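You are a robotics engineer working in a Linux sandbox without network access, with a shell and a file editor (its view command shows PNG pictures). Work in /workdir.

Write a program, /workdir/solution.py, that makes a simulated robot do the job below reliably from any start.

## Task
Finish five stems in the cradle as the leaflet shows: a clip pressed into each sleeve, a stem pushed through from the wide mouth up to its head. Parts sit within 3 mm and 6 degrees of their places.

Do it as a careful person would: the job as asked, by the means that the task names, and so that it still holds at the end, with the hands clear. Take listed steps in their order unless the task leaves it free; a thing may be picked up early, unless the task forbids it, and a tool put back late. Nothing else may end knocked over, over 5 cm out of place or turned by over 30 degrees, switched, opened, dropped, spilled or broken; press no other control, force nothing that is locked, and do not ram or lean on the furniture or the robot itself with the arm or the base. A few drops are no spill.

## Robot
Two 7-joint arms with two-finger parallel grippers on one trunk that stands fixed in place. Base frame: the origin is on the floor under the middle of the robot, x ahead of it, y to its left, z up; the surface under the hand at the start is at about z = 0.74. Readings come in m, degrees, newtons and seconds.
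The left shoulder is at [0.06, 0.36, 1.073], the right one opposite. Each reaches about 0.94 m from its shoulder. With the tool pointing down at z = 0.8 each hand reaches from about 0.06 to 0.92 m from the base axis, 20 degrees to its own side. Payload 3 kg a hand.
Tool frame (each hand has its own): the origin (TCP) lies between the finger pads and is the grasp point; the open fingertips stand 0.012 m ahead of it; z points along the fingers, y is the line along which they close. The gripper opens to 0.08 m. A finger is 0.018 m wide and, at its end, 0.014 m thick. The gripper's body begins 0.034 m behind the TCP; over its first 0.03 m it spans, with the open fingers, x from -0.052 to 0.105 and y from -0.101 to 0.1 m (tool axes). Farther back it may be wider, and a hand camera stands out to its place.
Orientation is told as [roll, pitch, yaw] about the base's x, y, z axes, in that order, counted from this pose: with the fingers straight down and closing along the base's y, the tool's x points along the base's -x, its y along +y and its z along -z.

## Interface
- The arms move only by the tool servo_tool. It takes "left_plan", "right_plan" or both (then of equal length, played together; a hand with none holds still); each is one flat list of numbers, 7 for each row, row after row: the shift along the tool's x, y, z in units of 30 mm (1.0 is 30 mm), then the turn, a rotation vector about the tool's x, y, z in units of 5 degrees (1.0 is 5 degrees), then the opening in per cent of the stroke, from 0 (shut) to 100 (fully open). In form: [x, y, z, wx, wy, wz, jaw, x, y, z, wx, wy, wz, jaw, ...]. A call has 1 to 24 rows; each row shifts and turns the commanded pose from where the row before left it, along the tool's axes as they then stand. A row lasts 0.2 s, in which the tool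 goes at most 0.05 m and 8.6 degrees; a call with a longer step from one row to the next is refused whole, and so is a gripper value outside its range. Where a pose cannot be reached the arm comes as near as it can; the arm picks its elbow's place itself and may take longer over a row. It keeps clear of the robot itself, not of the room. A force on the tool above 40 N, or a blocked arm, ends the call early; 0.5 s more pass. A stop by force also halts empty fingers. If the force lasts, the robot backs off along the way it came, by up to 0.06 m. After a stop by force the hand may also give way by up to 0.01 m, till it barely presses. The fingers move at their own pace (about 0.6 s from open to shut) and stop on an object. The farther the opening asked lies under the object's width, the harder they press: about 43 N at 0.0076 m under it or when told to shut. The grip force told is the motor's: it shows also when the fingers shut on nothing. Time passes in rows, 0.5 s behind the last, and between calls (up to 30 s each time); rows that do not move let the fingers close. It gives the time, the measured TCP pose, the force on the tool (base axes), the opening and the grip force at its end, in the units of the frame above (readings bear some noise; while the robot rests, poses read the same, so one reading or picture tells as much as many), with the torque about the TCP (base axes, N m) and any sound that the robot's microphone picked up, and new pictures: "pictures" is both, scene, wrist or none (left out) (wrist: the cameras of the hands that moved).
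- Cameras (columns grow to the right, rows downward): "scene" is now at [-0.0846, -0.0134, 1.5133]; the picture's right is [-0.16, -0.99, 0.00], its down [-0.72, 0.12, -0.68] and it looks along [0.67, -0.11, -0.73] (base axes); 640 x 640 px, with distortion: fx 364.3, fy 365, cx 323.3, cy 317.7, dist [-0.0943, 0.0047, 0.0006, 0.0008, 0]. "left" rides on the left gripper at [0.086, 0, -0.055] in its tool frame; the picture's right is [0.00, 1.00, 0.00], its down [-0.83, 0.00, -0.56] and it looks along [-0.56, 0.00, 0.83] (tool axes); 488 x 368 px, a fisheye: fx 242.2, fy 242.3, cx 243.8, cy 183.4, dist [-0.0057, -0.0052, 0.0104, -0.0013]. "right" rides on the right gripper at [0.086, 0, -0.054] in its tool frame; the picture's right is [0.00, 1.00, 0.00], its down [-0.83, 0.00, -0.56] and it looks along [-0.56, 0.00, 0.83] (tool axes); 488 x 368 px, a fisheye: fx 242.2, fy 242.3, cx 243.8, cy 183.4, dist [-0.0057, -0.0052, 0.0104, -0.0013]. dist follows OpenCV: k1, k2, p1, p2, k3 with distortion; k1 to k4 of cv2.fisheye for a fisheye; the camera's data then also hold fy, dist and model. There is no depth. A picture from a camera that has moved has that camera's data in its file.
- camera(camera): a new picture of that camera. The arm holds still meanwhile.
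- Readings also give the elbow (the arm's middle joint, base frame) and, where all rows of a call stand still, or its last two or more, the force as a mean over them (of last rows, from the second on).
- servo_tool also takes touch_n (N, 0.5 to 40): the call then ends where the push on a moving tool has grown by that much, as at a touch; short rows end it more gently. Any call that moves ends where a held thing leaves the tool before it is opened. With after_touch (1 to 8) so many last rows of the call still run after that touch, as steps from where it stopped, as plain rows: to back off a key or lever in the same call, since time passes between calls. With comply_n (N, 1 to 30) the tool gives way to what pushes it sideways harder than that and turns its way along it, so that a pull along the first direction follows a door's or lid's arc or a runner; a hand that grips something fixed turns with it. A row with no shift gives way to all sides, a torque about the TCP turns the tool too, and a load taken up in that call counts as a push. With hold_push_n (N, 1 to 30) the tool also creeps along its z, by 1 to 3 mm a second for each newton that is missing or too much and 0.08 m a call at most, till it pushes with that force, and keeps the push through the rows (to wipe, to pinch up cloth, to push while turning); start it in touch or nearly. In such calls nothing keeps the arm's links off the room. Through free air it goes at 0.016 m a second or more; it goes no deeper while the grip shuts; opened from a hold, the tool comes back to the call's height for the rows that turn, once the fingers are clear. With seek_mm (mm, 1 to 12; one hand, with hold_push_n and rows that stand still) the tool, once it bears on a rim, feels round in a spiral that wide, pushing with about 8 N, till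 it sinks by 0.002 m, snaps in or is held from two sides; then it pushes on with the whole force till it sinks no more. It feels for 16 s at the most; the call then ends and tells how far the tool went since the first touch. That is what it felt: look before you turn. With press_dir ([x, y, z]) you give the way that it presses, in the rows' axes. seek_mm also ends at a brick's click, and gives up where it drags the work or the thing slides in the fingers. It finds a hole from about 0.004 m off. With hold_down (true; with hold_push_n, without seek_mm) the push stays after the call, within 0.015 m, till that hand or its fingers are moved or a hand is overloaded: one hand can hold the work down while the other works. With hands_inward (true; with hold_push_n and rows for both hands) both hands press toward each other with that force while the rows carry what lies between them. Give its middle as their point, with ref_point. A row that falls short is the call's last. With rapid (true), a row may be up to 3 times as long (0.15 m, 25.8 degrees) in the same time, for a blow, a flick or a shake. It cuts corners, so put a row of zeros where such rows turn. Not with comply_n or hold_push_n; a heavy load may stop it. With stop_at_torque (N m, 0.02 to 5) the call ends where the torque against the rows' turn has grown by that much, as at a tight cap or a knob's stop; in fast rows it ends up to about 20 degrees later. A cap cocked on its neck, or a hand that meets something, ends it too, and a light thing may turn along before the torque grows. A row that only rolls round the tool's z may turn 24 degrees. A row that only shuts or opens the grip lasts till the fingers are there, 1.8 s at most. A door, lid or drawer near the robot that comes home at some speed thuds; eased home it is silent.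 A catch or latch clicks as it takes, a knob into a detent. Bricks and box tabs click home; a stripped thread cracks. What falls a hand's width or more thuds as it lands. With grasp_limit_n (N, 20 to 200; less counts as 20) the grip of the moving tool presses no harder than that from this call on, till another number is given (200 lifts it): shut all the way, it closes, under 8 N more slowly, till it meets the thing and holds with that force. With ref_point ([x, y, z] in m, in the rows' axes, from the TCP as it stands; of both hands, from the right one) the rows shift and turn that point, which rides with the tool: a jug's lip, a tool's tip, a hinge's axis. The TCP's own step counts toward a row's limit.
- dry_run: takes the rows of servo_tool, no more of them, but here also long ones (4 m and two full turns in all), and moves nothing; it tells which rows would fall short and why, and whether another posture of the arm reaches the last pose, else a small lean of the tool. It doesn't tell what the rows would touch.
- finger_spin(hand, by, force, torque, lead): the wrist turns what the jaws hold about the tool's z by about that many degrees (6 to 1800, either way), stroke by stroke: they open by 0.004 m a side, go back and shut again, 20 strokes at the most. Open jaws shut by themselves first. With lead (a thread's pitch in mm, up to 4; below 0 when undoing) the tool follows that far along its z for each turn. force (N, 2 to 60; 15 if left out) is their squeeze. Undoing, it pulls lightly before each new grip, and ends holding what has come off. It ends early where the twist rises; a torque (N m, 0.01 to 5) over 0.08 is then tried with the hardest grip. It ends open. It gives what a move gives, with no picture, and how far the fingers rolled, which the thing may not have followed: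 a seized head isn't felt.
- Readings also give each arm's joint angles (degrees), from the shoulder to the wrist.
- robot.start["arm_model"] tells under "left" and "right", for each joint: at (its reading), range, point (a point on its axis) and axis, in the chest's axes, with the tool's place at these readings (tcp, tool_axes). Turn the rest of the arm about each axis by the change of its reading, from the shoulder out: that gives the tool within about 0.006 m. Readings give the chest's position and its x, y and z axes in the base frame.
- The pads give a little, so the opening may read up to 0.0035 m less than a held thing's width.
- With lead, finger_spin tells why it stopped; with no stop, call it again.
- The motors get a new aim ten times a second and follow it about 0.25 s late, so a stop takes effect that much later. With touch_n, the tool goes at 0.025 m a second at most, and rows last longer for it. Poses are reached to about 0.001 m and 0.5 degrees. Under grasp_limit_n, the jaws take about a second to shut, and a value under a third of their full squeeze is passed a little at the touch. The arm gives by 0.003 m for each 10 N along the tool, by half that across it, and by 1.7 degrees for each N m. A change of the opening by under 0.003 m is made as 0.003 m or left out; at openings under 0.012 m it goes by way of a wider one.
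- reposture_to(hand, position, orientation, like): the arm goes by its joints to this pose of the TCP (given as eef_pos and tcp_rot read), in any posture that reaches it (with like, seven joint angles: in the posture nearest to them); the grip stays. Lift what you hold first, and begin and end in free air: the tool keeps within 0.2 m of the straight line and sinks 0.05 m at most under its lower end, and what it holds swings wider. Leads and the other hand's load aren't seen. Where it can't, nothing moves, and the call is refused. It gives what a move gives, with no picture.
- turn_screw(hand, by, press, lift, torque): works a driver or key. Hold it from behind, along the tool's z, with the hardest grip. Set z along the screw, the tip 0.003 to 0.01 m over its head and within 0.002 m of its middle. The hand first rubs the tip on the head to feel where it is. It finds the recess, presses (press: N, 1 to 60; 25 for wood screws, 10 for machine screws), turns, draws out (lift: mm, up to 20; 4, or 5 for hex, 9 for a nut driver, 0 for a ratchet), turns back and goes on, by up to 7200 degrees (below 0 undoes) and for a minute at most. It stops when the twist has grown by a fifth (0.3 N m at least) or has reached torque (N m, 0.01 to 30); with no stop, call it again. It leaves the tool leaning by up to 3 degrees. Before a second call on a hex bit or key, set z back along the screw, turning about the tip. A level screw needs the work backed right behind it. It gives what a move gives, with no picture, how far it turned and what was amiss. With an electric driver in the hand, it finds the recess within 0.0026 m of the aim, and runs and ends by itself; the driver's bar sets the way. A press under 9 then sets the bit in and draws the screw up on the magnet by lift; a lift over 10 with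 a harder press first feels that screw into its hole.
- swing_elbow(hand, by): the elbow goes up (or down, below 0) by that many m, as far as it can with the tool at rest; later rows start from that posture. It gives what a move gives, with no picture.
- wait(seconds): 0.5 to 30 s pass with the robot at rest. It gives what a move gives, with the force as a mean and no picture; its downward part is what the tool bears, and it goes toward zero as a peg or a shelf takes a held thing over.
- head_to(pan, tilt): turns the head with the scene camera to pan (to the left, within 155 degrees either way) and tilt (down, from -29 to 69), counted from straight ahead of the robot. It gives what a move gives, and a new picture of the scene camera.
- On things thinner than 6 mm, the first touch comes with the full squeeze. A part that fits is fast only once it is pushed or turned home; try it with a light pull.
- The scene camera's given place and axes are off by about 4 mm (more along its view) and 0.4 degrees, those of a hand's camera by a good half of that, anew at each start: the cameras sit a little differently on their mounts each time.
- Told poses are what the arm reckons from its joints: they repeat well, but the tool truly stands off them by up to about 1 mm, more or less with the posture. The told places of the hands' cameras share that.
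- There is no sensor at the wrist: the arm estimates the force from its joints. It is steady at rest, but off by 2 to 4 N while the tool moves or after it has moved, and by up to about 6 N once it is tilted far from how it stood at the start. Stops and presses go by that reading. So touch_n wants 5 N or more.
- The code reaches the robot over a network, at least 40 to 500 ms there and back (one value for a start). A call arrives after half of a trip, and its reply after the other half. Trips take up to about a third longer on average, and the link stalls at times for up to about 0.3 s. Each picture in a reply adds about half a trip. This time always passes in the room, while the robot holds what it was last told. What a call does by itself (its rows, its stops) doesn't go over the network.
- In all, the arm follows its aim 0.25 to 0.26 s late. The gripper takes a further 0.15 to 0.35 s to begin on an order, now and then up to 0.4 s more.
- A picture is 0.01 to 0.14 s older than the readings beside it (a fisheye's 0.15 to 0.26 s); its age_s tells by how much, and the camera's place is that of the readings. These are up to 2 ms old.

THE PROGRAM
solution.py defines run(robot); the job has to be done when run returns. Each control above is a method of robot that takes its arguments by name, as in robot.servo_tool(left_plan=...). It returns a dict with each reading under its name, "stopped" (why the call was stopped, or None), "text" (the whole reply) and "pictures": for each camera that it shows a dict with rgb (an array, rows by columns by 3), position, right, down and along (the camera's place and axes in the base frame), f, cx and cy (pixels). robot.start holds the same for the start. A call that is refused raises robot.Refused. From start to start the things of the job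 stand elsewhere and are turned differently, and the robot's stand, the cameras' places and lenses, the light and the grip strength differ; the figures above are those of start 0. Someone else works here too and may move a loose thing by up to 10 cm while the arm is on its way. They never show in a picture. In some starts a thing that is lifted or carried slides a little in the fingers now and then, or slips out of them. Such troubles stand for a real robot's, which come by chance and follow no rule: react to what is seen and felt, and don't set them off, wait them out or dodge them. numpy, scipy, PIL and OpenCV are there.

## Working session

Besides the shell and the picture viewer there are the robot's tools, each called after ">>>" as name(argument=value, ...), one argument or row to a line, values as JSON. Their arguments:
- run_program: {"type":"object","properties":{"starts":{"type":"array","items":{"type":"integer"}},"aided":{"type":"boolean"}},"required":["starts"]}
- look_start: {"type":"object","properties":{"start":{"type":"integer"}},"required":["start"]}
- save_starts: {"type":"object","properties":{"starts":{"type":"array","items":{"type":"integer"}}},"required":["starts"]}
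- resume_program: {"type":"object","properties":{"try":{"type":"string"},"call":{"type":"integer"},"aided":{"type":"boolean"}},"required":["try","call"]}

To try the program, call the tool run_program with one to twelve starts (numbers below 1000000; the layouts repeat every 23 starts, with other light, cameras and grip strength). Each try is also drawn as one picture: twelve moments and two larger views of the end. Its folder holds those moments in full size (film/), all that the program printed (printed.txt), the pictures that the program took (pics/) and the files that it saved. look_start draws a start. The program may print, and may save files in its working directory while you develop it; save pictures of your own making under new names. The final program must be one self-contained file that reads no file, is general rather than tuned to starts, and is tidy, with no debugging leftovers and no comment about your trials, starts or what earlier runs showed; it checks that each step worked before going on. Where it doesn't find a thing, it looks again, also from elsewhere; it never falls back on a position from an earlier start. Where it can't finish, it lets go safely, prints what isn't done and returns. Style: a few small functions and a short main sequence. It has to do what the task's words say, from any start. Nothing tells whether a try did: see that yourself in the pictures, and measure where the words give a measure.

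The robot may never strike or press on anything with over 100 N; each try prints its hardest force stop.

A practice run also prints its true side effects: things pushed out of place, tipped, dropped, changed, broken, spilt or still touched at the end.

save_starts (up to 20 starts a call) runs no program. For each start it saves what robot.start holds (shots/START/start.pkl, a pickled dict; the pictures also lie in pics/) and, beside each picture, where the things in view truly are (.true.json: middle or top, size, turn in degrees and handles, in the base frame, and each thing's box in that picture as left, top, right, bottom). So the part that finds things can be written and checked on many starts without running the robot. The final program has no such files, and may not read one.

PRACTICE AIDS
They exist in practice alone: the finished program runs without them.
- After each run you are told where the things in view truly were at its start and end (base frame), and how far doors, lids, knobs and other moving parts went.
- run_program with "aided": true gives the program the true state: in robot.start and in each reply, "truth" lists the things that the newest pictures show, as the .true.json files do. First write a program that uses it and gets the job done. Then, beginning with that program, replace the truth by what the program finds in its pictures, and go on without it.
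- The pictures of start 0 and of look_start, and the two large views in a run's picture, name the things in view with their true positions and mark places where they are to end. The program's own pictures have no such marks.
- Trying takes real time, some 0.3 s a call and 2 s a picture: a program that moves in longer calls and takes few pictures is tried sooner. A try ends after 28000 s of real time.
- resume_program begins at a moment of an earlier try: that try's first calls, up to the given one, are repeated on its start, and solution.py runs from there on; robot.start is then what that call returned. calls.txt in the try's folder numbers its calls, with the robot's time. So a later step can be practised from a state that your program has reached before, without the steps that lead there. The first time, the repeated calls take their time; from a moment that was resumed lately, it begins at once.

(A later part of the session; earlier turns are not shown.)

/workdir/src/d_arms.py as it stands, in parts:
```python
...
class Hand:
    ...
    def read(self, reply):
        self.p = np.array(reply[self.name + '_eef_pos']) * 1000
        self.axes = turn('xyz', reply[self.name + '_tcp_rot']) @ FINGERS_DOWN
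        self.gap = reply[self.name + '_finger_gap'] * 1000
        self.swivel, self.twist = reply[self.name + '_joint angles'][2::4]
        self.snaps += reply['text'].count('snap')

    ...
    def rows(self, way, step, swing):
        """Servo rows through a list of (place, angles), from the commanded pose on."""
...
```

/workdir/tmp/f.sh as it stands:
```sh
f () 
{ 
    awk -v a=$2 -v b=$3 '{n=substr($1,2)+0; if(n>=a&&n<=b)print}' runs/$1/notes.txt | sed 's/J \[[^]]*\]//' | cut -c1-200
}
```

View /workdir/runs/042_start2/film.png

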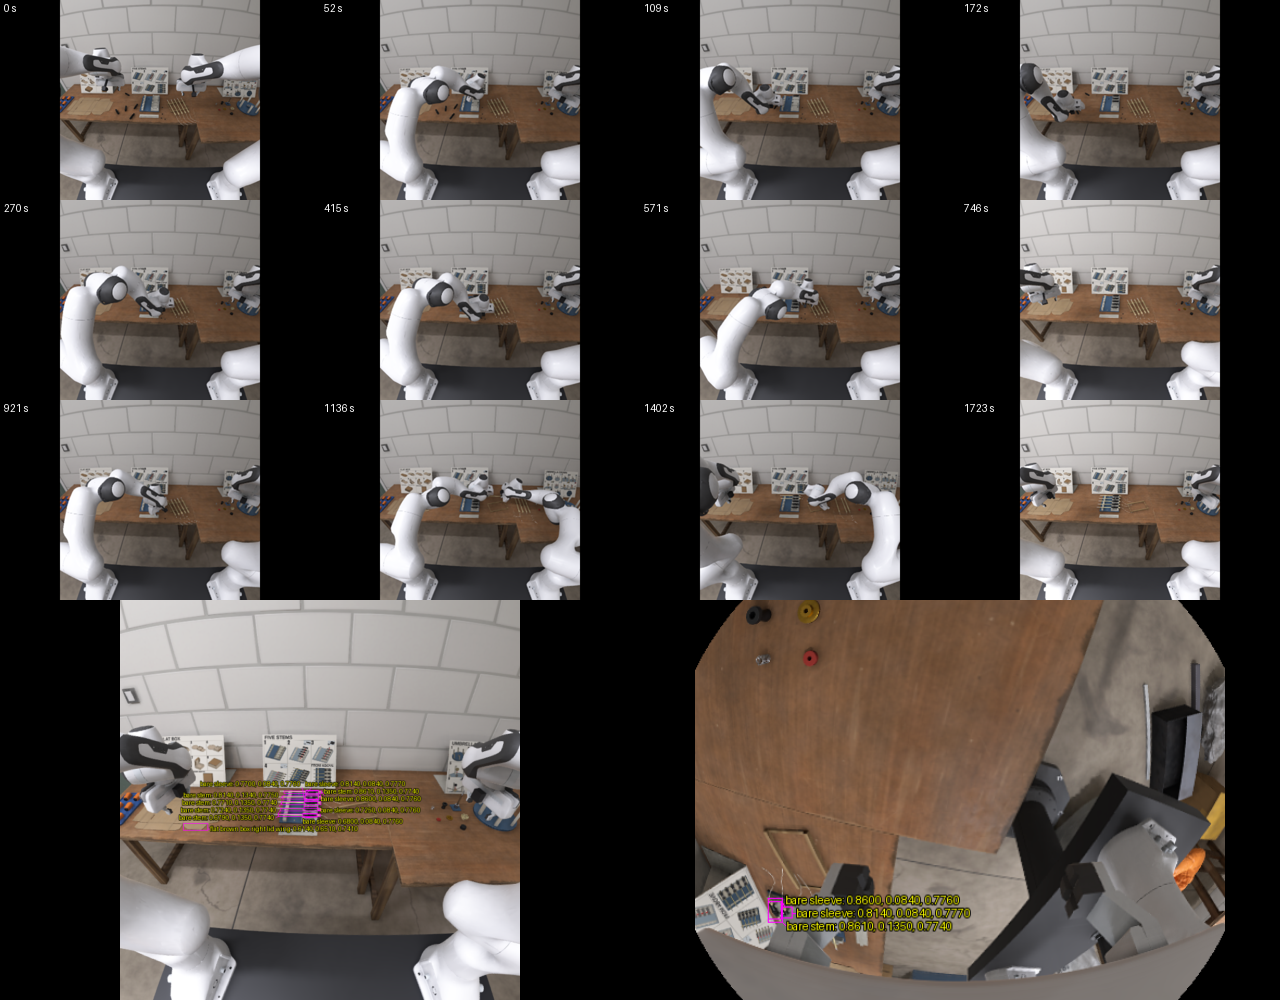

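```bash
cd /workdir && . tmp/f.sh; f 042_start2 162 232 | cut -c1-150
```

```text
[162] l 3 [628.4  10.  782.1] [   0.1   20.3 -172.8] F [-0.5  0.3 -2.6] gap 10.5    
[162] ## take True gap 10.5 7s
[163] l 10 [858.5  84.9 817.2] [  -0.2   20.1 -179.3] F [-3.4 -0.1 -1. ] gap 10.5    
[164] l 2 [858.5  84.7 818.1] [  -0.2   20.1 -179.3] F [-2.8 -0.1 -1.2] gap 10.5    
[165] ## in_hand clip [857.3  84.7 803.6] 91 s0.92 err [0.3 0.7 0.6] -0 shift [ 0.  -0.7 -0. ] 0s
[166] l 2 [860.4  85.1 804.9] [  -0.2   20.1 -179.3] F [-2.2  0.5 -0.7] gap 10.5    
[167] l 2 [861.2  85.  803.1] [  -0.2   20.1 -179.3] F [-1.6  0.  -0.3] gap 10.5    
[168] l 2 [861.3  85.1 803.1] [  -0.2   20.1 -179.3] F [-1.5  0.1 -0.1] gap 10.5    
[169] l 2 [860.3  86.1 803.2] [  -0.2   20.1 -179.3] F [-1.   0.  -0.5] gap 10.5    
[170] l 2 [861.2  85.2 803. ] [  -0.2   20.1 -179.3] F [-1.6  0.2  0. ] gap 10.5    
[171] l 2 [861.1  85.6 800.2] [  -0.2   20.1 -179.3] F [-1.  -0.2  0.4] gap 10.5    
[172] l 3 [861.4  85.5 799.7] [  -0.1   20.4 -179.2] F [-1.4  1.3  6.8] gap 10.5    
[173] l 2 [861.3  85.4 799.4] [   0.1   20.6 -179.2] F [-0.9  0.1 10.1] gap 10.5    
[174] l 2 [861.2  85.5 798.9] [   0.1   20.6 -179.2] F [-1.8  0.3 12.3] gap 10.5    ['heard: snap']
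[175] l 4 [860.9  85.5 799.1] [  -0.1   20.1 -179.3] F [-1.1 -0.2  0.6] gap 10.5    
[175] ## press True [861.1  85.6 800.2]
[176] l 1 [861.   85.3 800.3] [  -0.1   20.1 -179.3] F [-1.  -0.1 -0.2] gap 23.6    
[177] l 2 [860.8  85.8 820.2] [  -0.1   20.1 -179.3] F [-1.5  1.4 -1.4] gap 23.6    
[177] ## press_clip snap [860.1  83.3 775.5] 31s
[178] l 10 [629.9   7.7 814.4] [   0.     0.4 -179.7] F [-1.4  0.3 -1.8] gap 80.0    
[179] l 2 [630.3   8.1 767.9] [   0.     0.4 -179.7] F [-1.5 -0.3 -0.3] gap 80.0  {'touch_n': 8}  
[180] l 2 [630.2   8.  768. ] [   0.     0.4 -179.7] F [-1.6 -0.3 -0.5] gap 80.0    
[181] ## inspect clip [715.9  10.7 742.5] 127 s0.61 err [ 0.9 -0.3  0.5] 2 left 7s
[181] ## plan 1.3 left [90. 20.  0.] o19 -> GOAL [814.7  85.2 785.5] 90 0s
[182] l 10 [717.3  10.5 817.4] [   0.    20.1 -143.5] F [-1.1 -1.5 -2.2] gap 18.9    
[183] l 2 [717.3  11.7 816.6] [   0.    20.1 -143.5] F [-1.2 -1.4 -1.7] gap 18.9    
[184] l 2 [717.9  11.8 765.8] [   0.    20.1 -143.5] F [-1.9 -0.7 -0.6] gap 18.9  {'touch_n': 6}  
[185] l 1 [717.9  11.8 756.5] [   0.    20.1 -143.5] F [-1.6 -0.4 -1. ] gap 18.9  {'touch_n': 6}  
[186] l 1 [717.8  11.8 756.4] [   0.    20.1 -143.5] F [-1.6 -0.6 -1. ] gap 10.5  {'grasp_limit_n': 30}  
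[187] l 3 [717.4  12.1 781. ] [   0.    20.1 -143.5] F [-1.6 -0.8 -1.4] gap 10.5    
[187] ## take True gap 10.5 7s
[188] l 8 [813.4  84.8 817.1] [   0.    20.4 -179.4] F [-2.5 -1.6 -1.3] gap 10.5    
[189] l 2 [813.2  84.5 817.1] [   0.    20.4 -179.4] F [-2.7 -1.6 -1.2] gap 10.5    
[190] ## in_hand clip [810.9  84.5 803.2] 90 s0.82 err [0.9 0.5 0.2] 0 shift [-0.   0.4 -0. ] 0s
[191] l 2 [817.1  84.4 803.6] [   0.    20.4 -179.4] F [-1.8  0.  -1.3] gap 10.5    
[192] l 2 [816.8  84.7 802.4] [   0.    20.4 -179.4] F [-1.5  0.2 -0.5] gap 10.5    
[193] l 2 [817.   84.9 800.1] [   0.    20.4 -179.4] F [-1.9  0.2  0.4] gap 10.5    
[194] l 3 [817.1  84.8 799.4] [   0.2   20.7 -179.4] F [-2.1  0.   7.4] gap 10.5    
[195] l 2 [817.2  84.8 799.3] [   0.2   20.7 -179.4] F [-3.   0.5 10. ] gap 10.5    
[196] l 2 [817.1  84.8 799.3] [   0.2   20.9 -179.3] F [-2.5  1.1 13.9] gap 10.5    
[197] l 2 [817.2  84.8 799.2] [   0.2   20.9 -179.3] F [-3.9  2.  18.6] gap 10.5    
[198] l 2 [817.2  84.8 799.2] [   0.3   21.1 -179.3] F [-3.   2.5 22.5] gap 10.5    
[199] l 5 [816.7  84.8 800.2] [   0.    20.4 -179.4] F [-1.4  0.1  0.3] gap 10.5    
[199] ## press False [817.   84.9 800.1]
[200] l 1 [816.6  84.7 802.9] [   0.    20.4 -179.4] F [-1.5  0.4 -0.8] gap 10.5    
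[201] l 2 [817.6  84.8 802.8] [   0.    20.4 -179.4] F [-1.2  0.  -0.5] gap 10.5    
[202] l 2 [817.7  84.8 799.9] [   0.    20.4 -179.4] F [-0.9  0.7 -1.3] gap 10.5    
[203] l 3 [817.8  84.9 799.5] [   0.2   20.7 -179.4] F [-1.   0.3  6.3] gap 10.5    
[204] l 2 [817.9  84.9 799.4] [   0.2   20.7 -179.4] F [-2.   0.8  8.8] gap 10.5    
[205] l 2 [817.9  84.9 799.4] [   0.2   20.9 -179.3] F [-1.5  1.5 13. ] gap 10.5    
[206] l 2 [818.   84.9 799.3] [   0.2   21.  -179.3] F [-3.2  2.4 17.6] gap 10.5    
[207] l 2 [817.9  84.9 799.3] [   0.3   21.1 -179.3] F [-2.   2.8 21.4] gap 10.5    
[208] l 5 [817.4  84.8 799.6] [   0.    20.4 -179.4] F [-1.6  0.8 -0.5] gap 10.5    
[208] ## press False [817.7  84.8 799.9]
[209] l 1 [817.5  85.  802. ] [   0.    20.4 -179.4] F [-1.6  1.  -1.4] gap 10.5    
[210] l 2 [816.8  84.9 802.4] [   0.    20.4 -179.4] F [-0.8  0.6 -1.2] gap 10.5    
[211] l 2 [816.7  84.9 802.3] [   0.    20.4 -179.4] F [-0.8  0.7 -1.3] gap 10.5    
[212] l 2 [815.5  84.8 802.4] [   0.    20.4 -179.4] F [-0.1  0.5 -0.9] gap 10.5    
[213] l 2 [815.5  84.8 802.3] [   0.    20.4 -179.4] F [ 0.   0.3 -0.9] gap 10.5    
[214] l 2 [815.8  84.8 799.9] [   0.    20.4 -179.4] F [0.8 0.  0.4] gap 10.5    
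[215] l 3 [816.5  85.1 799.4] [   0.1   20.6 -179.4] F [0.8 0.7 5.5] gap 10.5    
[216] l 2 [816.4  85.1 799.3] [   0.1   20.8 -179.3] F [2.1 1.  9.4] gap 10.5    
[217] l 2 [816.4  85.2 799.3] [   0.3   21.  -179.3] F [ 3.8 -0.4 13.3] gap 10.5    
[218] l 2 [816.3  85.2 799.2] [   0.3   21.2 -179.3] F [ 5.1  0.2 17.3] gap 10.5    
[219] l 2 [816.3  85.2 799.1] [   0.4   21.4 -179.2] F [ 5.6  1.  23. ] gap 10.5    
[220] l 5 [816.1  85.1 799.9] [   0.    20.4 -179.4] F [ 0.1 -0.5  0.2] gap 10.5    
[220] ## press False [815.8  84.8 799.9]
[221] l 1 [815.5  85.  802.5] [   0.    20.4 -179.4] F [ 0.1 -0.7 -1.4] gap 10.5    
[222] l 2 [816.8  85.2 803.6] [   0.    20.4 -179.4] F [-0.3 -0.9 -1.4] gap 10.5    
[223] l 2 [816.6  86.4 802.6] [   0.    20.4 -179.4] F [-0.8 -1.2 -0.9] gap 10.5    
[224] l 2 [816.9  86.  800.1] [   0.    20.4 -179.4] F [-0.7 -0.9 -0.9] gap 10.5    
[225] l 3 [816.9  86.2 799.2] [   0.1   20.6 -179.4] F [-0.8  0.   5.1] gap 10.5    
[226] l 2 [816.9  86.1 799.1] [   0.2   20.7 -179.3] F [-1.9 -1.   9.2] gap 10.5    
[227] l 2 [816.9  86.1 799.1] [   0.2   20.9 -179.3] F [-1.2 -0.6 13.3] gap 10.5    
[228] l 2 [816.9  86.1 799. ] [   0.2   20.9 -179.3] F [-2.9  0.5 17.7] gap 10.5    
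[229] l 2 [816.9  86.  798.9] [   0.3   21.1 -179.3] F [-2.   1.1 21.7] gap 10.5    
[230] l 5 [816.8  85.8 800.1] [   0.    20.4 -179.4] F [-1.  -1.1 -1. ] gap 10.5    
[230] ## press False [816.9  86.  800.1]
[231] l 1 [816.9  86.  802.7] [   0.    20.4 -179.4] F [-1.1 -0.9 -1.8] gap 10.5    
[232] l 2 [816.9  82.8 803.5] [   0.    20.4 -179.4] F [-1.1 -0.5 -1.6] gap 10.5    
```

```bash
cd /workdir && grep "##" runs/042_start2/notes.txt | awk '{n=substr($1,2)+0; if(n>=700)print}' | grep -v "## plan\|## take" | sed 's/true \[.*| //' | cut -c1-230
```

```text
[700] ## set_aside True 19s
[707] ## choose_stem n5 mid [711.6 -77.7 755. ] 19.2 s0.72 level True [ 761 -456  744] y0 t0 9s
[714] ## fetch_stem 10.9 [ 90.6 -26.  -18. ] short 75 124s
[720] ## swing_stem True 12s
[728] ## sight_tip [859.9   0.8 775.5] [856.3  22.6 774.3] felt [861.1   9.7 775.4] head [ 862.2 -193.3  775.2] true none | [ 861. -102.  775.] y91.0 t18 z[0.769, 0.781] | [860.  83. 776.] y90.0 t0 z[0.767, 0.784] bend 9 15s
[732] ## steady [866.9  94.5 800.6] [-194.4   20.     0. ] 5s
[758] ## feed False [-36.1   1.1  -1.2] 36s
[758] ## enter False 43s
[767] ## sight_tip [858.6   1.  779.9] [858.7  22.3 780.1] felt [859.5  10.6 776.1] head [ 861.3 -192.4  775.5] true none | [ 859. -101.  777.] y91.0 t18 z[0.77, 0.785] | [860.  83. 776.] y90.0 t0 z[0.767, 0.784] bend -0 10s
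[772] ## steady [865.9  94.3 800.6] [-194.4   20.     0. ] 7s
[777] ## feed True [40.8 -1.3 -0.6] 13s
[777] ## enter True 20s
[779] ## thread head [-103.2   -0.7    0.4] 111s
[781] ## push_on head [-70.9  -0.1  -1.4] 7s
[787] ## sight_head short 81.6 flat True mid [861.5  55.  775.5] 90.6 s0.67 true [861.  54. 774.] y91.0 t3 z[0.765, 0.784] sleeve [860.  83. 776.] y90.0 t0 z[0.767, 0.784] 5s
[800] ## sight_head short 1.3 flat True mid [861.6 135.2 775.5] 89.8 s0.61 true [861. 135. 774.] y90.0 t0 z[0.77, 0.778] sleeve [860.  84. 776.] y90.0 t0 z[0.767, 0.784] 4s
[800] ## insert_stem done 280s
[807] ## choose_stem n3 mid [ 753.1 -385.8  744. ] 0.1 s0.68 level True [ 761 -456  744] y0 t0 11s
[815] ## fetch_stem 8.2 [ 90.5  -7.  -18. ] short -0 22s
[820] ## swing_stem True 15s
[827] ## sight_tip [816.9   8.8 774.7] [813.2  30.9 773.6] felt [814.1   8.6 774.5] head [ 817.2 -194.4  775.8] true none | [817. -93. 775.] y90.0 t18 z[0.769, 0.782] | [815.  83. 776.] y90.0 t0 z[0.767, 0.784] bend 9 15s
[832] ## steady [815.   80.4 801.3] [-89.5 -15.    0. ] 9s
[856] ## feed True [38.8 -2.  -3.3] 45s
[856] ## enter True 53s
[858] ## thread head [-114.9   -2.    -4. ] 85s
[862] ## push_on head [ 1.  -0.5  1.1] 13s
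[871] ## sight_head short 1.5 flat True mid [814.3 135.2 775.5] 91.1 s0.64 true [814. 134. 775.] y91.0 t9 z[0.769, 0.781] sleeve [814.  84. 777.] y91.0 t46 z[0.763, 0.791] 8s
[871] ## insert_stem done 145s
[878] ## choose_stem n3 mid [ 763.7 -351.5  744. ] -0.5 s0.60 level True [ 761 -456  744] y0 t0 10s
[883] ## fetch_stem 2.2 [90.4 -7.  -4. ] short -0 17s
[887] ## swing_stem True 12s
[894] ## sight_tip [770.3   9.4 776.1] [780.7  28.5 776.8] felt [770.4   9.4 776. ] head [ 771.5 -193.6  774.9] true none | [771. -93. 776.] y90.0 t4 z[0.771, 0.78] | [770.  83. 776.] y90.0 t0 z[0.767, 0.784] bend -29 15s
[899] ## steady [769.8  85.3 799.3] [-89.8   0.2   0. ] 9s
[909] ## feed True [40.5 -3.2 -0.5] 26s
[909] ## enter True 37s
[911] ## thread head [-113.1   -2.8   -1.7] 68s
[914] ## push_on head [ 0.8 -0.7  0.4] 11s
[920] ## sight_head short 1.9 flat True mid [770.  134.6 775.5] 90.4 s0.62 true [769. 135. 774.] y90.0 t0 z[0.77, 0.778] sleeve [770.  84. 776.] y90.0 t0 z[0.767, 0.784] 4s
[931] ## sight_head short 1.4 flat True mid [771.4 135.5 775.5] 89.5 s0.60 true [771. 135. 774.] y89.0 t0 z[0.77, 0.778] sleeve [770.  84. 776.] y90.0 t0 z[0.767, 0.784] 4s
[931] ## insert_stem done 128s
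[938] ## choose_stem n2 mid [ 757.8 -422.4  744. ] 0.1 s0.73 level True [ 761 -456  744] y0 t0 10s
[943] ## fetch_stem 4.7 [90.3 -7.   0. ] short -0 17s
[948] ## swing_stem True 10s
[955] ## sight_tip [726.7   8.9 776. ] [732.1  30.1 776. ] felt [725.    9.  776.5] head [ 726.4 -194.   775.4] true none | [726. -93. 775.] y90.0 t0 z[0.771, 0.78] | [724.  83. 776.] y90.0 t1 z[0.767, 0.785] bend -14 13s
[961] ## steady [725.4  85.8 799.3] [-89.7   0.    0. ] 8s
[965] ## feed True [41.8 -1.7 -1.6] 11s
[965] ## enter True 18s
[968] ## thread head [-111.5   -0.5   -1.9] 49s
[971] ## push_on head [ 0.5 -0.3 -0.2] 9s
[977] ## sight_head short 1.4 flat True mid [724.5 134.8 775.5] 90.5 s0.61 true [724. 135. 774.] y91.0 t0 z[0.77, 0.778] sleeve [725.  84. 776.] y91.0 t0 z[0.767, 0.784] 4s
[977] ## insert_stem done 92s
[984] ## choose_stem n1 mid [ 762.3 -456.6  744. ] 0.0 s0.70 level True [ 761 -456  744] y0 t0 9s
[989] ## fetch_stem 1.7 [89.7 -7.   0. ] short -0 16s
[993] ## swing_stem True 11s
[1000] ## sight_tip [681.1   7.7 776.8] [689.9  27.6 776.8] felt [680.6   7.8 777.3] head [ 678.8 -195.2  775.9] true none | [679. -94. 776.] y89.0 t1 z[0.772, 0.781] | [680.  83. 776.] y90.0 t0 z[0.767, 0.784] bend -24 14s
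[1006] ## steady [680.6  84.2 799.3] [-90.3   0.    0. ] 15s
[1016] ## feed True [41.5 -1.6  1. ] 23s
[1016] ## enter True 32s
[1018] ## thread head [-111.9   -2.2    0.1] 69s
[1021] ## push_on head [ 1.  -0.7 -0.3] 10s
[1027] ## sight_head short 1.4 flat True mid [680.  134.7 775.5] 90.0 s0.58 true [679. 135. 774.] y90.0 t0 z[0.77, 0.778] sleeve [680.  84. 776.] y90.0 t0 z[0.767, 0.784] 4s
[1027] ## insert_stem done 113s
[1032] ## END bare sleeve [860  84 776] y90 t0 | [814  84 777] y91 t46 | [770  84 776] y90 t0 | [725  84 776] y91 t0 | [680  84 776] y90 t0
[1032] ## END roller clip [860  86 784] y90 t0 | [808  86 783] y90 t46 | [770  86 784] y91 t0 | [725  86 784] y92 t0 | [680  86 784] y88 t0
[1032] ## END bare stem [861 135 774] y90 t0 | [814 134 775] y91 t9 | [771 135 774] y89 t0 | [724 135 774] y91 t0 | [679 135 774] y90 t0
[1032] ## real 1624
```

```bash
cd /workdir && cat > t40.py <<'E'
import re,sys,glob,numpy as np
for f in sorted(glob.glob('runs/0[234]*/notes.txt')):
    L=open(f).read().split('\n'); pick=None; rows=[]; first=True
    for i,l in enumerate(L):
        m=re.match(r'\[(\d+)\] ([lr]) (\d+) \[([^\]]*)\] \[([^\]]*)\] F \[([^\]]*)\] gap ([\d.]+)',l)
        if m:
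            p=np.array(m[4].split(),float); r=np.array(m[5].split(),float); F=np.array(m[6].split(),float)
            rows.append((int(m[1]),m[2],p,r,F,float(m[7]),'snap' in l))
            if 'grasp_limit' in l and 9.5<float(m[7])<11.5: pick=rows[-1]; first=True
        if '## press ' in l and pick and first:
            first=False
            low=lambda r: r[2][2]-12*np.cos(np.radians(r[3][1]))-8.7*abs(np.sin(np.radians(r[3][1])))
            last=rows[-2]
            print(f[5:-10],pick[0],pick[1],pick[2][:2],'lean %.0f'%pick[3][1],'pick low %.1f'%low(pick),'end low %.1f'%low(last),'F %.0f'%last[4][2],last[2][:2],l.split()[3])
E
python t40.py
```

```text
026_start3 220 l [736.4 124.9] lean 25 pick low 750.2 end low 784.6 F 15 [860.6  35.4] True
026_start3 245 l [807.8  96. ] lean 20 pick low 749.9 end low 784.3 F 22 [815.2  35.4] True
026_start3 270 l [632.6 208.9] lean 20 pick low 742.3 end low 784.7 F 22 [770.6  35.2] False
026_start3 346 l [628.  233.7] lean 20 pick low 742.5 end low 784.4 F 14 [771.1  35.3] True
026_start3 368 l [551.5 -68.9] lean 20 pick low 742.4 end low 784.7 F 16 [727.4  35.7] True
026_start3 391 l [603.6 -66.2] lean 20 pick low 742.9 end low 784.5 F 16 [677.   35.6] True
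030_start0 233 r [591.7 131. ] lean 20 pick low 742.5 end low 784.1 F 15 [863.8 -64.1] True
030_start0 260 r [ 652.5 -137.9] lean 20 pick low 742.2 end low 784.1 F 23 [817.2 -61.9] False
030_start0 295 l [707.2 247.1] lean 20 pick low 742.4 end low 784.3 F 14 [771.7 -63.7] True
030_start0 343 r [589.9 132.8] lean 20 pick low 742.9 end low 784.5 F 15 [726.6 -64.4] True
030_start0 392 r [589.6 133.6] lean 20 pick low 742.3 end low 784.0 F 19 [682.3 -64. ] True
030_start14 229 l [569.1 242.9] lean 20 pick low 742.5 end low 784.4 F 16 [678.9 -15.5] True
030_start14 270 l [668.6 181.8] lean 35 pick low 742.4 end low 784.6 F 13 [859.6 -15.6] True
030_start14 323 l [650.  202.6] lean 20 pick low 742.4 end low 784.5 F 14 [816.6 -15.9] True
030_start14 410 l [652.1 205.5] lean 20 pick low 742.1 end low 784.3 F 17 [769.8 -16.3] True
030_start14 453 l [573.5 193. ] lean 20 pick low 742.4 end low 784.2 F 14 [726.  -15.9] True
030_start6 167 l [644.3 291.7] lean 25 pick low 742.4 end low 784.7 F 14 [860.1  35.9] True
030_start6 192 l [569.9 224.6] lean 20 pick low 742.2 end low 784.8 F 14 [816.6  36. ] True
030_start6 229 l [843.3 103.7] lean 20 pick low 750.5 end low 784.4 F 19 [773.9  36. ] True
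030_start6 280 l [570.8 233.2] lean 20 pick low 742.8 end low 786.3 F 30 [730.4  37.2] False
030_start6 343 l [571.9 237.3] lean 20 pick low 741.8 end low 786.1 F 33 [679.3  36.3] False
030_start6 420 l [570.7 235.2] lean 20 pick low 742.1 end low 784.4 F 23 [679.1  35.3] True
041_start10 183 r [670.4 152.4] lean 20 pick low 742.0 end low 783.9 F 19 [862.3 -65.5] True
041_start10 209 r [ 593.9 -142.7] lean 20 pick low 741.9 end low 784.0 F 19 [816.9 -64.6] True
041_start10 275 l [607.9 193.5] lean 20 pick low 742.0 end low 783.7 F 14 [771.5 -64.1] True
041_start10 342 r [671.7 152.7] lean 20 pick low 742.5 end low 784.2 F 17 [726.7 -64.4] True
041_start10 372 l [576.8 128.3] lean 20 pick low 742.0 end low 783.6 F 17 [681.6 -64.4] True
042_start10 156 r [ 593.7 -142.4] lean 25 pick low 742.5 end low 784.1 F 14 [861.4 -65.5] True
042_start10 201 r [671.1 151.8] lean 20 pick low 742.6 end low 784.1 F 13 [816.5 -65.3] True
042_start10 228 l [595.7 138.3] lean 20 pick low 742.3 end low 783.9 F 12 [771.2 -64.3] True
042_start10 272 r [590.9 130.4] lean 20 pick low 741.7 end low 783.9 F 27 [727.3 -64.7] False
042_start10 359 l [591.9 152.9] lean 20 pick low 742.4 end low 783.7 F 13 [728.1 -65.2] True
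042_start10 477 r [589.6 129.6] lean 20 pick low 742.2 end low 784.2 F 14 [682.7 -65.2] True
042_start2 161 l [628.3   9.6] lean 20 pick low 742.7 end low 784.6 F 12 [861.2  85.5] True
042_start2 186 l [717.8  11.8] lean 20 pick low 742.1 end low 784.9 F 22 [817.2  84.8] False
042_start2 263 l [630.3   3. ] lean 20 pick low 741.8 end low 784.6 F 22 [817.5  85.1] False
042_start2 343 l [629.1   3.1] lean 20 pick low 742.9 end low 784.8 F 11 [816.6  85.3] True
042_start2 383 l [631.6 -16.4] lean 20 pick low 742.3 end low 784.6 F 18 [724.4  84.5] True
042_start2 413 r [565.9 -18.1] lean 20 pick low 742.0 end low 784.6 F 22 [771.9  84.9] False
042_start2 502 l [630.7   2.5] lean 20 pick low 742.4 end low 784.5 F 15 [771.4  84.7] True
042_start2 527 l [576.2  17.9] lean 20 pick low 741.5 end low 784.3 F 33 [679.5  83.8] False
042_start2 610 l [569.3 -16.8] lean 20 pick low 742.6 end low 784.8 F 14 [678.5  84.7] True
```

```bash
cd /workdir && . tmp/f.sh; f 042_start2 828 872 | cut -c1-170
```

```text
[828] l 18 [814.   80.5 816.4] [  0.2 -15.  -89.5] F [-0.7  0.1  1.1] gap 0.0    
[829] l 1 [814.2  80.6 810.3] [  0.2 -14.9 -89.6] F [-1.   0.7  1.2] gap 0.0  {'touch_n': 6}  
[830] l 1 [814.4  80.9 801.6] [  0.2 -14.9 -89.6] F [-1.7  0.3  1.8] gap 0.0  {'touch_n': 6}  
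[831] l 2 [814.6  80.4 801.6] [  0.2 -14.9 -89.6] F [-1.7  1.9  3. ] gap 0.0    
[832] l 3 [815.   80.4 801.3] [  0.3 -14.9 -89.6] F [-3.2  1.8  8.1] gap 0.0    
[832] ## steady [815.   80.4 801.3] [-89.5 -15.    0. ] 9s
[833] r 3 [ 819.  -182.4  787.1] [-18.2  -6.9  93.5] F [ 0.9  0.8 -0.9] gap 10.9    
[834] r 2 [ 819.9 -182.4  786.2] [-18.2  -6.9  93.5] F [ 0.7 -0.3  0.2] gap 10.9    
[835] r 2 [ 818.7 -183.8  785.6] [-18.2  -6.9  93.5] F [1.5 0.3 0.2] gap 10.9    
[836] r 13 [ 812.2 -159.9  782.9] [-18.2  -6.9  93.5] F [ 1.  -0.7  0.2] gap 10.9  {'touch_n': 7}  
[837] r 24 [ 813.1 -152.3  783.1] [-18.2  -6.8  93.5] F [ 0.9  0.  -0.4] gap 10.9  {'touch_n': 7} stopped in row 7 (right hand): the force on the tool changed by as much 
[838] r 3 [ 810.3 -156.2  781.2] [-18.2  -7.1  93.3] F [2.4 1.9 0.4] gap 10.9    
[839] r 24 [ 810.6 -152.2  781.5] [-18.2  -6.7  93.5] F [ 0.9 -0.6 -0.3] gap 10.9  {'touch_n': 7} stopped in row 5 (right hand): the force on the tool changed by as much 
[840] r 3 [ 809.7 -156.   784.7] [-18.2  -6.5  93.6] F [ 1.1  1.1 -2. ] gap 10.9    
[841] r 24 [ 811.  -152.1  784. ] [-18.2  -6.9  93.5] F [ 1.  -1.2  0.6] gap 10.9  {'touch_n': 7} stopped in row 5 (right hand): the force on the tool changed by as much 
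[842] r 3 [ 813. -156.  782.] [-18.2  -7.   93.6] F [ 0.4  0.8 -0.1] gap 10.9    
[843] r 24 [ 813.5 -152.2  782.2] [-18.2  -7.   93.6] F [ 0.5 -0.8  0.3] gap 10.9  {'touch_n': 7} stopped in row 5 (right hand): the force on the tool changed by as much 
[844] r 3 [ 813.3 -156.5  785. ] [-18.2  -6.8  93.5] F [ 0.2  2.1 -1.1] gap 10.9    
[845] r 24 [ 813.7 -152.   784.4] [-18.2  -6.8  93.5] F [ 1.4 -1.1  0.3] gap 10.9  {'touch_n': 7} stopped in row 5 (right hand): the force on the tool changed by as much 
[846] r 3 [ 814.5 -155.7  783.6] [-18.2  -6.9  93.5] F [0.2 1.5 0.8] gap 10.9    
[847] r 24 [ 815.3 -151.9  783.9] [-18.2  -6.8  93.5] F [ 0.5  0.5 -1.1] gap 10.9  {'touch_n': 7} stopped in row 5 (right hand): the force on the tool changed by as much 
[848] r 3 [ 809.1 -156.3  782.6] [-18.2  -6.9  93.2] F [ 1.   0.1 -0.1] gap 10.9    
[849] r 24 [ 809.2 -152.2  782.9] [-18.2  -6.9  93.3] F [ 1.3 -1.  -0.4] gap 10.9  {'touch_n': 7} stopped in row 5 (right hand): the force on the tool changed by as much 
[850] r 3 [ 812.  -155.5  779.2] [-18.2  -6.9  93.5] F [-0.2  0.6  0.5] gap 10.9    
[851] r 24 [ 812.2 -152.2  779.7] [-18.2  -6.9  93.4] F [ 1.8 -0.5  0.7] gap 10.9  {'touch_n': 7} stopped in row 5 (right hand): the force on the tool changed by as much 
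[852] r 3 [ 812.  -156.5  786.2] [-18.2  -6.7  93.5] F [0.2 1.4 0. ] gap 10.9    
[853] r 24 [ 812.8 -151.8  786. ] [-18.2  -6.8  93.5] F [ 0.3 -0.8 -1. ] gap 10.9  {'touch_n': 7} stopped in row 5 (right hand): the force on the tool changed by as much 
[854] r 3 [ 816.2 -155.5  781.5] [-18.2  -6.9  93.5] F [-1.   0.   0.7] gap 10.9    
[855] r 24 [ 815.  -104.9  781. ] [-18.2  -6.9  93.5] F [ 1.2 -0.5  0.6] gap 10.9  {'touch_n': 7}  
[856] r 11 [815.2 -81.2 780.5] [-18.3  -7.2  93.5] F [ 0.6 -1.2  1. ] gap 10.9  {'touch_n': 7}  
[856] ## feed True [38.8 -2.  -3.3] 45s
[856] ## enter True 53s
[857] l 2 [814.7  82.6 822.4] [  0.2 -14.9 -89.6] F [-1.6 -0.9 -1.2] gap 0.0    
[858] l 19 [ 479.9  539.6 1020.3] [ -0.1   0.1 -89.7] F [-1.   0.8  0.6] gap 0.0    
[858] ## thread head [-114.9   -2.    -4. ] 85s
[859] r 3 [811.8  19.6 784.3] [-18.2  -6.8  93.5] F [ 0.3 -0.2  0.3] gap 10.9  {'touch_n': 7}  
[860] r 2 [813.   19.3 785.8] [-18.2  -6.9  93.5] F [ 0.1  0.9 -1.1] gap 10.9    
[861] r 2 [811.9  19.2 785.1] [-18.2  -6.9  93.5] F [ 0.2  0.  -1.8] gap 10.9    
[862] r 9 [812.7  34.7 785.6] [-18.3  -6.8  93.4] F [-0.2 -3.5  0.8] gap 10.9  {'touch_n': 7}  
[862] ## push_on head [ 1.  -0.5  1.1] 13s
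[863] r 1 [811.7  36.9 785.6] [-18.3  -6.7  93.4] F [-0.1 -0.4  0.5] gap 17.0    
[864] r 4 [804.8  33.6 809. ] [-18.3  -6.7  93.4] F [ 0.7  0.3 -0.6] gap 17.0    
[865] r 14 [755.9  61.4 815.3] [  0.3  19.9 165. ] F [ 1.8  1.  -0.6] gap 79.7    
[866] r 1 [756.   61.3 815.4] [  0.2  19.8 164.9] F [ 1.8  1.  -0.1] gap 79.7  {'touch_n': 8}  
[867] r 2 [756.   61.2 815.4] [  0.2  19.8 164.9] F [ 1.8  0.8 -0.4] gap 79.7    
[869] r 5 [755.7  60.9 885.2] [  0.1  20.  164.8] F [-0.3  1.1  0. ] gap 79.7    
[870] r 2 [755.7  61.  884.9] [  0.1  20.  164.8] F [-0.3  0.7  0. ] gap 79.7    
[871] ## sight_head short 1.5 flat True mid [814.3 135.2 775.5] 91.1 s0.64 true [814. 134. 775.] y91.0 t9 z[0.769, 0.781] sleeve [814.  84. 777.] y91.0 t46 z[0.763, 0.791
[871] ## insert_stem done 145s
[872] r 16 [ 668.4 -407.   874.8] [  0.1  20.1 164.8] F [0.7 1.1 0.9] gap 79.7    
```

```bash
cd /workdir && cat > t41.py <<'E'
import re,sys,glob,numpy as np
for run in sys.argv[1:]:
    L=open(f'runs/{run}/notes.txt').read().split('\n'); last=None; on=False
    for l in L:
        m=re.match(r'\[(\d+)\] r (\d+) \[([^\]]*)\] \[([^\]]*)\] F \[([^\]]*)\] gap ([\d.]+)',l)
        if m:
            last=np.array(m[3].split(),float); rot=m[4]
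            if on and 'touch_n' in l: print('   ',m[1],m[2],(hinge+last-p0-sl).round(1),m[5],'STOP' if 'stopped' in l else '')
        if '## sight_tip' in l:
            a=re.findall(r'\[([^\]]*)\]',l)
            hinge=np.array(a[1].split(),float); p0=last; on=True
            t=l.split('|')[-1]; sl=np.array(re.findall(r'\[([^\]]*)\]',t)[0].split(),float) if '[' in t else hinge*0
            sl[2]=775.5
            print(run,l.split()[0],'hinge',hinge,'sleeve',sl,'rot',rot,l[l.rfind('bend'):])
        if '## feed' in l or '## enter' in l: on=False
E
python t41.py 042_start2 042_start10
```

```text
042_start2 [728] hinge [8.599e+02 8.000e-01 7.755e+02] sleeve [860.   83.  775.5] rot -20.  -24.6  98.9 bend 9 15s
    736 13 [ -1.8 -39.5  -1.2]  1.6  0.1 -0.8 
    737 24 [ -1.  -31.5  -0.8]  0.7 -1.3 -0.6 STOP
    739 24 [ -3.5 -31.4  -1.9]  1.4 -0.7  1.5 STOP
    741 24 [ -2.8 -31.6   0.5]  0.7 -0.2  0.6 STOP
    743 24 [ -0.1 -31.4  -2.1]  0.3 -0.9  0.  STOP
    745 24 [ -0.5 -31.5   1.6] -0.1 -1.2 -0.2 STOP
    747 24 [  1.3 -31.   -0.4] 0.2 1.1 1.5 STOP
    749 24 [ -4.5 -31.4  -0.5]  1.  -0.9 -0.6 STOP
    751 24 [ -1.8 -31.6  -4. ]  0.6 -1.8  0.7 STOP
    753 24 [ -1.3 -31.3   2.2]  0.1 -1.   0.4 STOP
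    755 24 [  2.6 -31.5  -2. ]  0.4 -1.4  1.6 STOP
    757 24 [  2.9 -31.2   1.6]  0.3 -1.2 -0.6 STOP
042_start2 [767] hinge [858.6   1.  779.9] sleeve [860.   83.  775.5] rot -20.  -24.7  99.1 bend -0 10s
    774 13 [  0.6 -38.3   3.9]  0.5 -0.5  0.1 
    776 24 [-0.1 13.6  5.2] 1.1 0.9 0.  
    777 13 [-0.8 41.8  4.9]  0.7 -0.2 -0.2 
042_start2 [827] hinge [816.9   8.8 774.7] sleeve [815.   83.  775.5] rot -18.2  -6.4  93.1 bend 9 15s
    836 13 [ -0.2 -39.7  -2.7]  1.  -0.7  0.2 
    837 24 [  0.7 -32.1  -2.5]  0.9  0.  -0.4 STOP
    839 24 [ -1.8 -32.   -4.1]  0.9 -0.6 -0.3 STOP
    841 24 [ -1.4 -31.9  -1.6]  1.  -1.2  0.6 STOP
    843 24 [  1.1 -32.   -3.4]  0.5 -0.8  0.3 STOP
    845 24 [  1.3 -31.8  -1.2]  1.4 -1.1  0.3 STOP
    847 24 [  2.9 -31.7  -1.7]  0.5  0.5 -1.1 STOP
    849 24 [ -3.2 -32.   -2.7]  1.3 -1.  -0.4 STOP
    851 24 [ -0.2 -32.   -5.9]  1.8 -0.5  0.7 STOP
    853 24 [  0.4 -31.6   0.4]  0.3 -0.8 -1.  STOP
    855 24 [ 2.6 15.3 -4.6]  1.2 -0.5  0.6 
    856 11 [ 2.8 39.  -5.1]  0.6 -1.2  1.  
042_start2 [894] hinge [770.3   9.4 776.1] sleeve [770.   83.  775.5] rot -4.1 -7.2 90.8 bend -29 15s
    903 15 [  2.  -40.   -0.4]  0.2 -0.6 -0.1 
    904 24 [  2.2 -32.4  -0.9]  0.5 -1.5  0.1 STOP
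    906 24 [  2.2 -32.3  -1.8]  0.8 -1.5 -0.4 STOP
    908 24 [ 2.8 16.9  0.2] -0.1 -0.4  0.  
    909 11 [ 2.5 40.8 -0.5]  1.2  0.9 -0.3 
042_start2 [955] hinge [726.7   8.9 776. ] sleeve [724.   83.  775.5] rot -0.1 -7.2 90.4 bend -14 13s
    963 14 [  2.7 -39.8  -0.4] -0.2 -0.4 -0.5 
    964 24 [ 2.2 12.9 -1. ] -0.2 -0.8 -1.2 
    965 13 [ 2.5 42.2 -1.3]  1.  -0.3  0.  
042_start2 [1000] hinge [681.1   7.7 776.8] sleeve [680.   83.  775.5] rot -0.1 -7.3 89.5 bend -24 14s
    1010 15 [  3.  -40.2  -0.8] -0.5  0.6  0.4 
    1011 24 [  3.6 -33.1  -1.3]  0.   0.2 -1.2 STOP
    1013 24 [  5.1 -32.8  -2.7] -1.1 -0.6 -0.3 STOP
    1015 24 [ 4.2 16.9  1. ]  0.1 -0.4 -1.7 
    1016 11 [ 3.6 41.1  1. ]  0.4 -0.1 -0.6 
042_start10 [598] hinge [ 862.7 -142.3  775. ] sleeve [860.  -67.  775.5] rot -10.8 -19.6  93.5 bend -18 14s
    606 14 [  4.1 -39.5  -1.5] -2.1 -1.4 -0.1 
    607 24 [ 3.3 11.3 -0.4] -1.2 -0.2  0.4 
    608 13 [ 3.4 38.8  0.3] -0.8  0.8  1.5 
042_start10 [644] hinge [ 815.3 -140.1  775.4] sleeve [816.  -67.  775.5] rot  0.1 -6.9 89.9 bend -33 13s
    654 17 [  1.5 -40.1  -1.5] -0.2 -1.1  0.8 
    657 24 [  0.9 -31.9  -0.5] -1.6 -2.7  0.5 STOP
    659 24 [  2.1 -32.   -1.7] -2.4 -2.4  0.9 STOP
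    661 24 [  2.9 -32.1   0.6] -2.2 -1.6 -0.1 STOP
    663 24 [ -1.2 -32.1  -2.5] -2.  -2.2  2.4 STOP
    665 24 [ -0.4 -31.8   1.6] -1.2 -1.2  0.6 STOP
    667 24 [ -1.9 -32.1  -0.6] -0.9 -1.   1.9 STOP
    669 24 [  3.8 -32.1  -1.1] -1.8 -1.   0.5 STOP
    671 24 [ 0.6 17.5 -4.2] -2.4  0.4  1.9 
    672 11 [ 1.1 42.  -4.6] -2.2 -1.1  0.9 
042_start10 [721] hinge [ 772.9 -139.5  774.9] sleeve [770.  -66.  775.5] rot  0.1 -6.9 90.3 bend -15 13s
    731 14 [  3.2 -40.8  -0.9] -1.7  1.1 -0.4 
    733 24 [  3.6 -33.4  -0.5] -2.7 -1.4 -0.7 STOP
    735 24 [  5.3 -33.3  -1.6] -1.  -2.2  0.7 STOP
    737 24 [ 5.  13.9 -0.1] -2.7  0.2  0.5 
    738 12 [ 4.6 38.9 -0.9] -1.4 -1.   2.1 
042_start10 [773] hinge [ 727.6 -139.3  775.8] sleeve [726.  -67.  775.5] rot  0.2  0.  89.5 bend -20 13s
    781 14 [  2.  -39.4  -1. ] -0.6  0.3 -0.6 
    783 24 [  2.9 -31.9  -0.6] -0.9 -0.6 -0.3 STOP
    785 24 [  4.9 -31.9  -2.1] -1.1 -1.   0.  STOP
    787 24 [  4.8 -31.5   0.5] -2.   0.1  0.7 STOP
    789 24 [ 0.6 17.4 -2.2] -1.1 -0.7  1.7 
    790 11 [ 1.3 41.9 -1.9] -2.3 -1.4  1.  
042_start10 [827] hinge [ 682.1 -141.4  763.9] sleeve [680.  -67.  775.5] rot  0.  -0.2 90.8 bend -17 14s
    835 14 [  2.7 -40.3 -11.8] -2.7 -0.3  0.5 
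    836 24 [  1.8  12.7 -10.7] -0.3 -0.9  0.1 
    837 13 [  1.3  41.1 -10.5] -1.2  0.5  0.9 
```

```bash
cd /workdir && . tmp/f.sh; f 042_start2 777 800 | cut -c1-150; f 042_start2 920 931 | cut -c1-150;  grep "##" runs/042_start10/notes.txt | grep "sight_head\|push_on\|END\|thread" | cut -c1-200
```

```text
[777] r 13 [859.6 -71.1 783.1] [-19.8 -23.2  98.6] F [ 0.7 -0.2 -0.2] gap 11.2  {'touch_n': 7}  
[777] ## feed True [40.8 -1.3 -0.6] 13s
[777] ## enter True 20s
[778] l 2 [865.3  93.7 817.8] [ -0.1  20.2 165.5] F [-0.1  1.1  0.9] gap 0.0    
[779] l 20 [ 479.6  539.4 1019.4] [   0.3    0.1 -146.8] F [ 0.1  1.2 -1.8] gap 0.0    
[779] ## thread head [-103.2   -0.7    0.4] 111s
[780] r 1 [858.9 -56.6 781.5] [-19.8 -23.4  98.6] F [ 0.3 -0.3  0.6] gap 11.2  {'touch_n': 7}  
[781] r 9 [858.7 -38.8 781.3] [-19.7 -23.3  98.6] F [ 0.7 -0.8  0.4] gap 11.2  {'touch_n': 7}  
[781] ## push_on head [-70.9  -0.1  -1.4] 7s
[782] r 1 [858.8 -39.3 781.2] [-19.8 -23.2  98.6] F [-0.1  0.3  0.4] gap 17.0    
[783] r 4 [852.  -50.4 800.9] [-19.7 -23.2  98.5] F [ 1.3  0.6 -0.2] gap 17.0    
[784] r 15 [802.   -7.6 815.7] [  0.4  19.8 165.1] F [ 2.3  1.4 -0.3] gap 80.0    
[785] r 1 [802.   -7.7 815.7] [  0.4  19.8 165. ] F [ 2.1  1.7 -0.2] gap 80.0  {'touch_n': 8}  
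[786] r 2 [802.1  -7.6 815.8] [  0.4  19.8 165. ] F [ 2.1  1.7 -0.2] gap 80.0    
[787] ## sight_head short 81.6 flat True mid [861.5  55.  775.5] 90.6 s0.67 true [861.  54. 774.] y91.0 t3 z[0.765, 0.784] sleeve [860.  83. 776.] y90
[788] r 7 [846.7 -64.6 817. ] [  -0.1   39.8 -179.8] F [1.8 2.5 0.3] gap 0.0    
[789] r 2 [846.7 -64.5 817. ] [  -0.1   39.8 -179.8] F [1.8 2.6 0.4] gap 0.0    
[790] r 2 [846.5 -65.9 816.9] [  -0.1   39.8 -179.8] F [1.8 3.  0.2] gap 0.0    
[791] r 1 [846.1 -66.1 788.1] [  -0.1   39.8 -179.8] F [2.2 1.4 1.8] gap 0.0  {'touch_n': 6}  
[792] r 2 [847.3 -67.2 787.9] [  -0.1   39.8 -179.8] F [2.6 1.1 0.9] gap 0.0    
[793] r 1 [847.1 -67.1 779.3] [  -0.1   39.8 -179.8] F [1.8 1.7 1.4] gap 0.0  {'touch_n': 6}  
[794] r 3 [845.3  20.4 779.2] [  -0.1   39.8 -179.9] F [ 2.2 -1.1  0.6] gap 0.0  {'touch_n': 6} stopped in row 3 (right hand): the force on the tool c
[795] r 1 [844.8  17.8 779.5] [  -0.1   39.9 -179.8] F [1.6 2.4 0.7] gap 0.0    
[796] r 3 [844.   17.2 803.4] [  -0.1   39.8 -179.8] F [ 2.4  1.5 -0.9] gap 0.0    
[797] r 6 [799.9  46.5 815.8] [   0.4   20.1 -179.8] F [ 2.1  0.5 -0.2] gap 79.7    
[798] r 1 [800.3  46.2 815.9] [   0.4   20.2 -179.8] F [ 2.   0.8 -0.2] gap 79.7  {'touch_n': 8}  
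[799] r 2 [800.3  46.2 815.9] [   0.4   20.2 -179.8] F [ 2.1  0.4 -0.1] gap 79.7    
[800] ## sight_head short 1.3 flat True mid [861.6 135.2 775.5] 89.8 s0.61 true [861. 135. 774.] y90.0 t0 z[0.77, 0.778] sleeve [860.  84. 776.] y90.0
[800] ## insert_stem done 280s
[920] ## sight_head short 1.9 flat True mid [770.  134.6 775.5] 90.4 s0.62 true [769. 135. 774.] y90.0 t0 z[0.77, 0.778] sleeve [770.  84. 776.] y90.0
[921] r 10 [754.9  13.2 817. ] [  -0.3   35.  -179.7] F [0.8 2.7 0. ] gap 0.0    
[922] r 1 [754.6  12.7 788.5] [  -0.3   35.  -179.8] F [2.2 1.2 1.1] gap 0.0  {'touch_n': 6}  
[923] r 2 [755.5  12.7 789.6] [  -0.3   35.  -179.8] F [2.  1.6 0.4] gap 0.0    
[924] r 1 [755.7  12.9 780.1] [  -0.3   35.  -179.7] F [0.2 1.7 1.3] gap 0.0  {'touch_n': 6}  
[925] r 1 [755.1  20.9 779.8] [  -0.2   35.  -180. ] F [ 1.1 -3.8  1.4] gap 0.0  {'touch_n': 6}  
[926] r 1 [754.7  18.1 780. ] [  -0.3   35.  -179.7] F [ 1.   1.4 -0.2] gap 0.0    
[927] r 3 [754.5  17.9 804.7] [  -0.3   35.  -179.8] F [ 1.4  0.4 -0.7] gap 0.0    
[928] r 5 [709.7  45.2 816.4] [ -0.2  19.9 180. ] F [ 1.  -0.1 -0.4] gap 80.0    
[929] r 1 [709.7  45.3 816.4] [ -0.3  20.  180. ] F [ 1.2 -0.2 -0.3] gap 80.0  {'touch_n': 8}  
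[930] r 2 [709.6  45.3 816.3] [ -0.3  20.  180. ] F [ 1.1 -0.1 -0.5] gap 80.0    
[931] ## sight_head short 1.4 flat True mid [771.4 135.5 775.5] 89.5 s0.60 true [771. 135. 774.] y89.0 t0 z[0.77, 0.778] sleeve [770.  84. 776.] y90.0
[931] ## insert_stem done 128s
[610] ## thread head [-114.5   -0.1    0.9] 46s
[613] ## push_on head [ 1.  -0.5 -0.2] 9s
[619] ## sight_head short 1.3 flat True mid [860.  -15.6 775.5] 89.9 s0.56 true [860. -15. 774.] y90.0 t0 z[0.77, 0.778] sleeve [860. -66. 776.] y90.0 t0 z[0.767, 0.784] 4s
[674] ## thread head [-112.7   -1.5   -4.1] 70s
[677] ## push_on head [ 0.2 -0.4  0.4] 9s
[683] ## sight_head short 2.2 flat True mid [816.3 -16.1 775.5] 89.7 s0.64 true [816. -17. 774.] y90.0 t0 z[0.77, 0.778] sleeve [815. -66. 776.] y90.0 t0 z[0.767, 0.784] 3s
[695] ## sight_head short 0.8 flat True mid [816.8 -14.9 775.5] 89.6 s0.64 true [816. -15. 774.] y90.0 t0 z[0.77, 0.778] sleeve [815. -66. 776.] y90.0 t0 z[0.767, 0.784] 3s
[740] ## thread head [-115.5   -2.4   -0.7] 65s
[743] ## push_on head [-0.9 -0.7  0.5] 12s
[749] ## sight_head short 1.1 flat True mid [769.9 -15.4 775.5] 90.2 s0.56 true [769. -15. 774.] y91.0 t0 z[0.77, 0.778] sleeve [770. -66. 776.] y91.0 t0 z[0.767, 0.784] 4s
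[792] ## thread head [-114.     0.6   -2.3] 56s
[795] ## push_on head [-0.9 -0.2 -0.1] 9s
[801] ## sight_head short 0.9 flat True mid [725.2 -15.3 775.5] 89.6 s0.53 true [725. -15. 774.] y90.0 t0 z[0.77, 0.778] sleeve [725. -66. 776.] y89.0 t0 z[0.767, 0.784] 4s
[839] ## thread head [-112.4   -0.3    1.4] 53s
[842] ## push_on head [ 0.3 -0.4 -0.8] 11s
[848] ## sight_head short 0.5 flat True mid [679.8 -15.  775.5] 89.8 s0.55 true [680. -15. 774.] y90.0 t0 z[0.77, 0.778] sleeve [680. -66. 776.] y90.0 t0 z[0.767, 0.784] 4s
[853] ## END bare sleeve [860 -66 776] y90 t0 | [815 -66 776] y90 t0 | [770 -66 776] y91 t0 | [725 -66 776] y89 t0 | [680 -66 776] y90 t0
[853] ## END roller clip [860 -64 784] y91 t0 | [815 -64 784] y89 t0 | [770 -64 784] y91 t0 | [725 -64 784] y88 t0 | [680 -64 784] y89 t0
[853] ## END bare stem [860 -15 774] y90 t0 | [816 -15 774] y90 t0 | [769 -15 774] y91 t0 | [725 -15 774] y90 t0 | [680 -15 774] y90 t0
```

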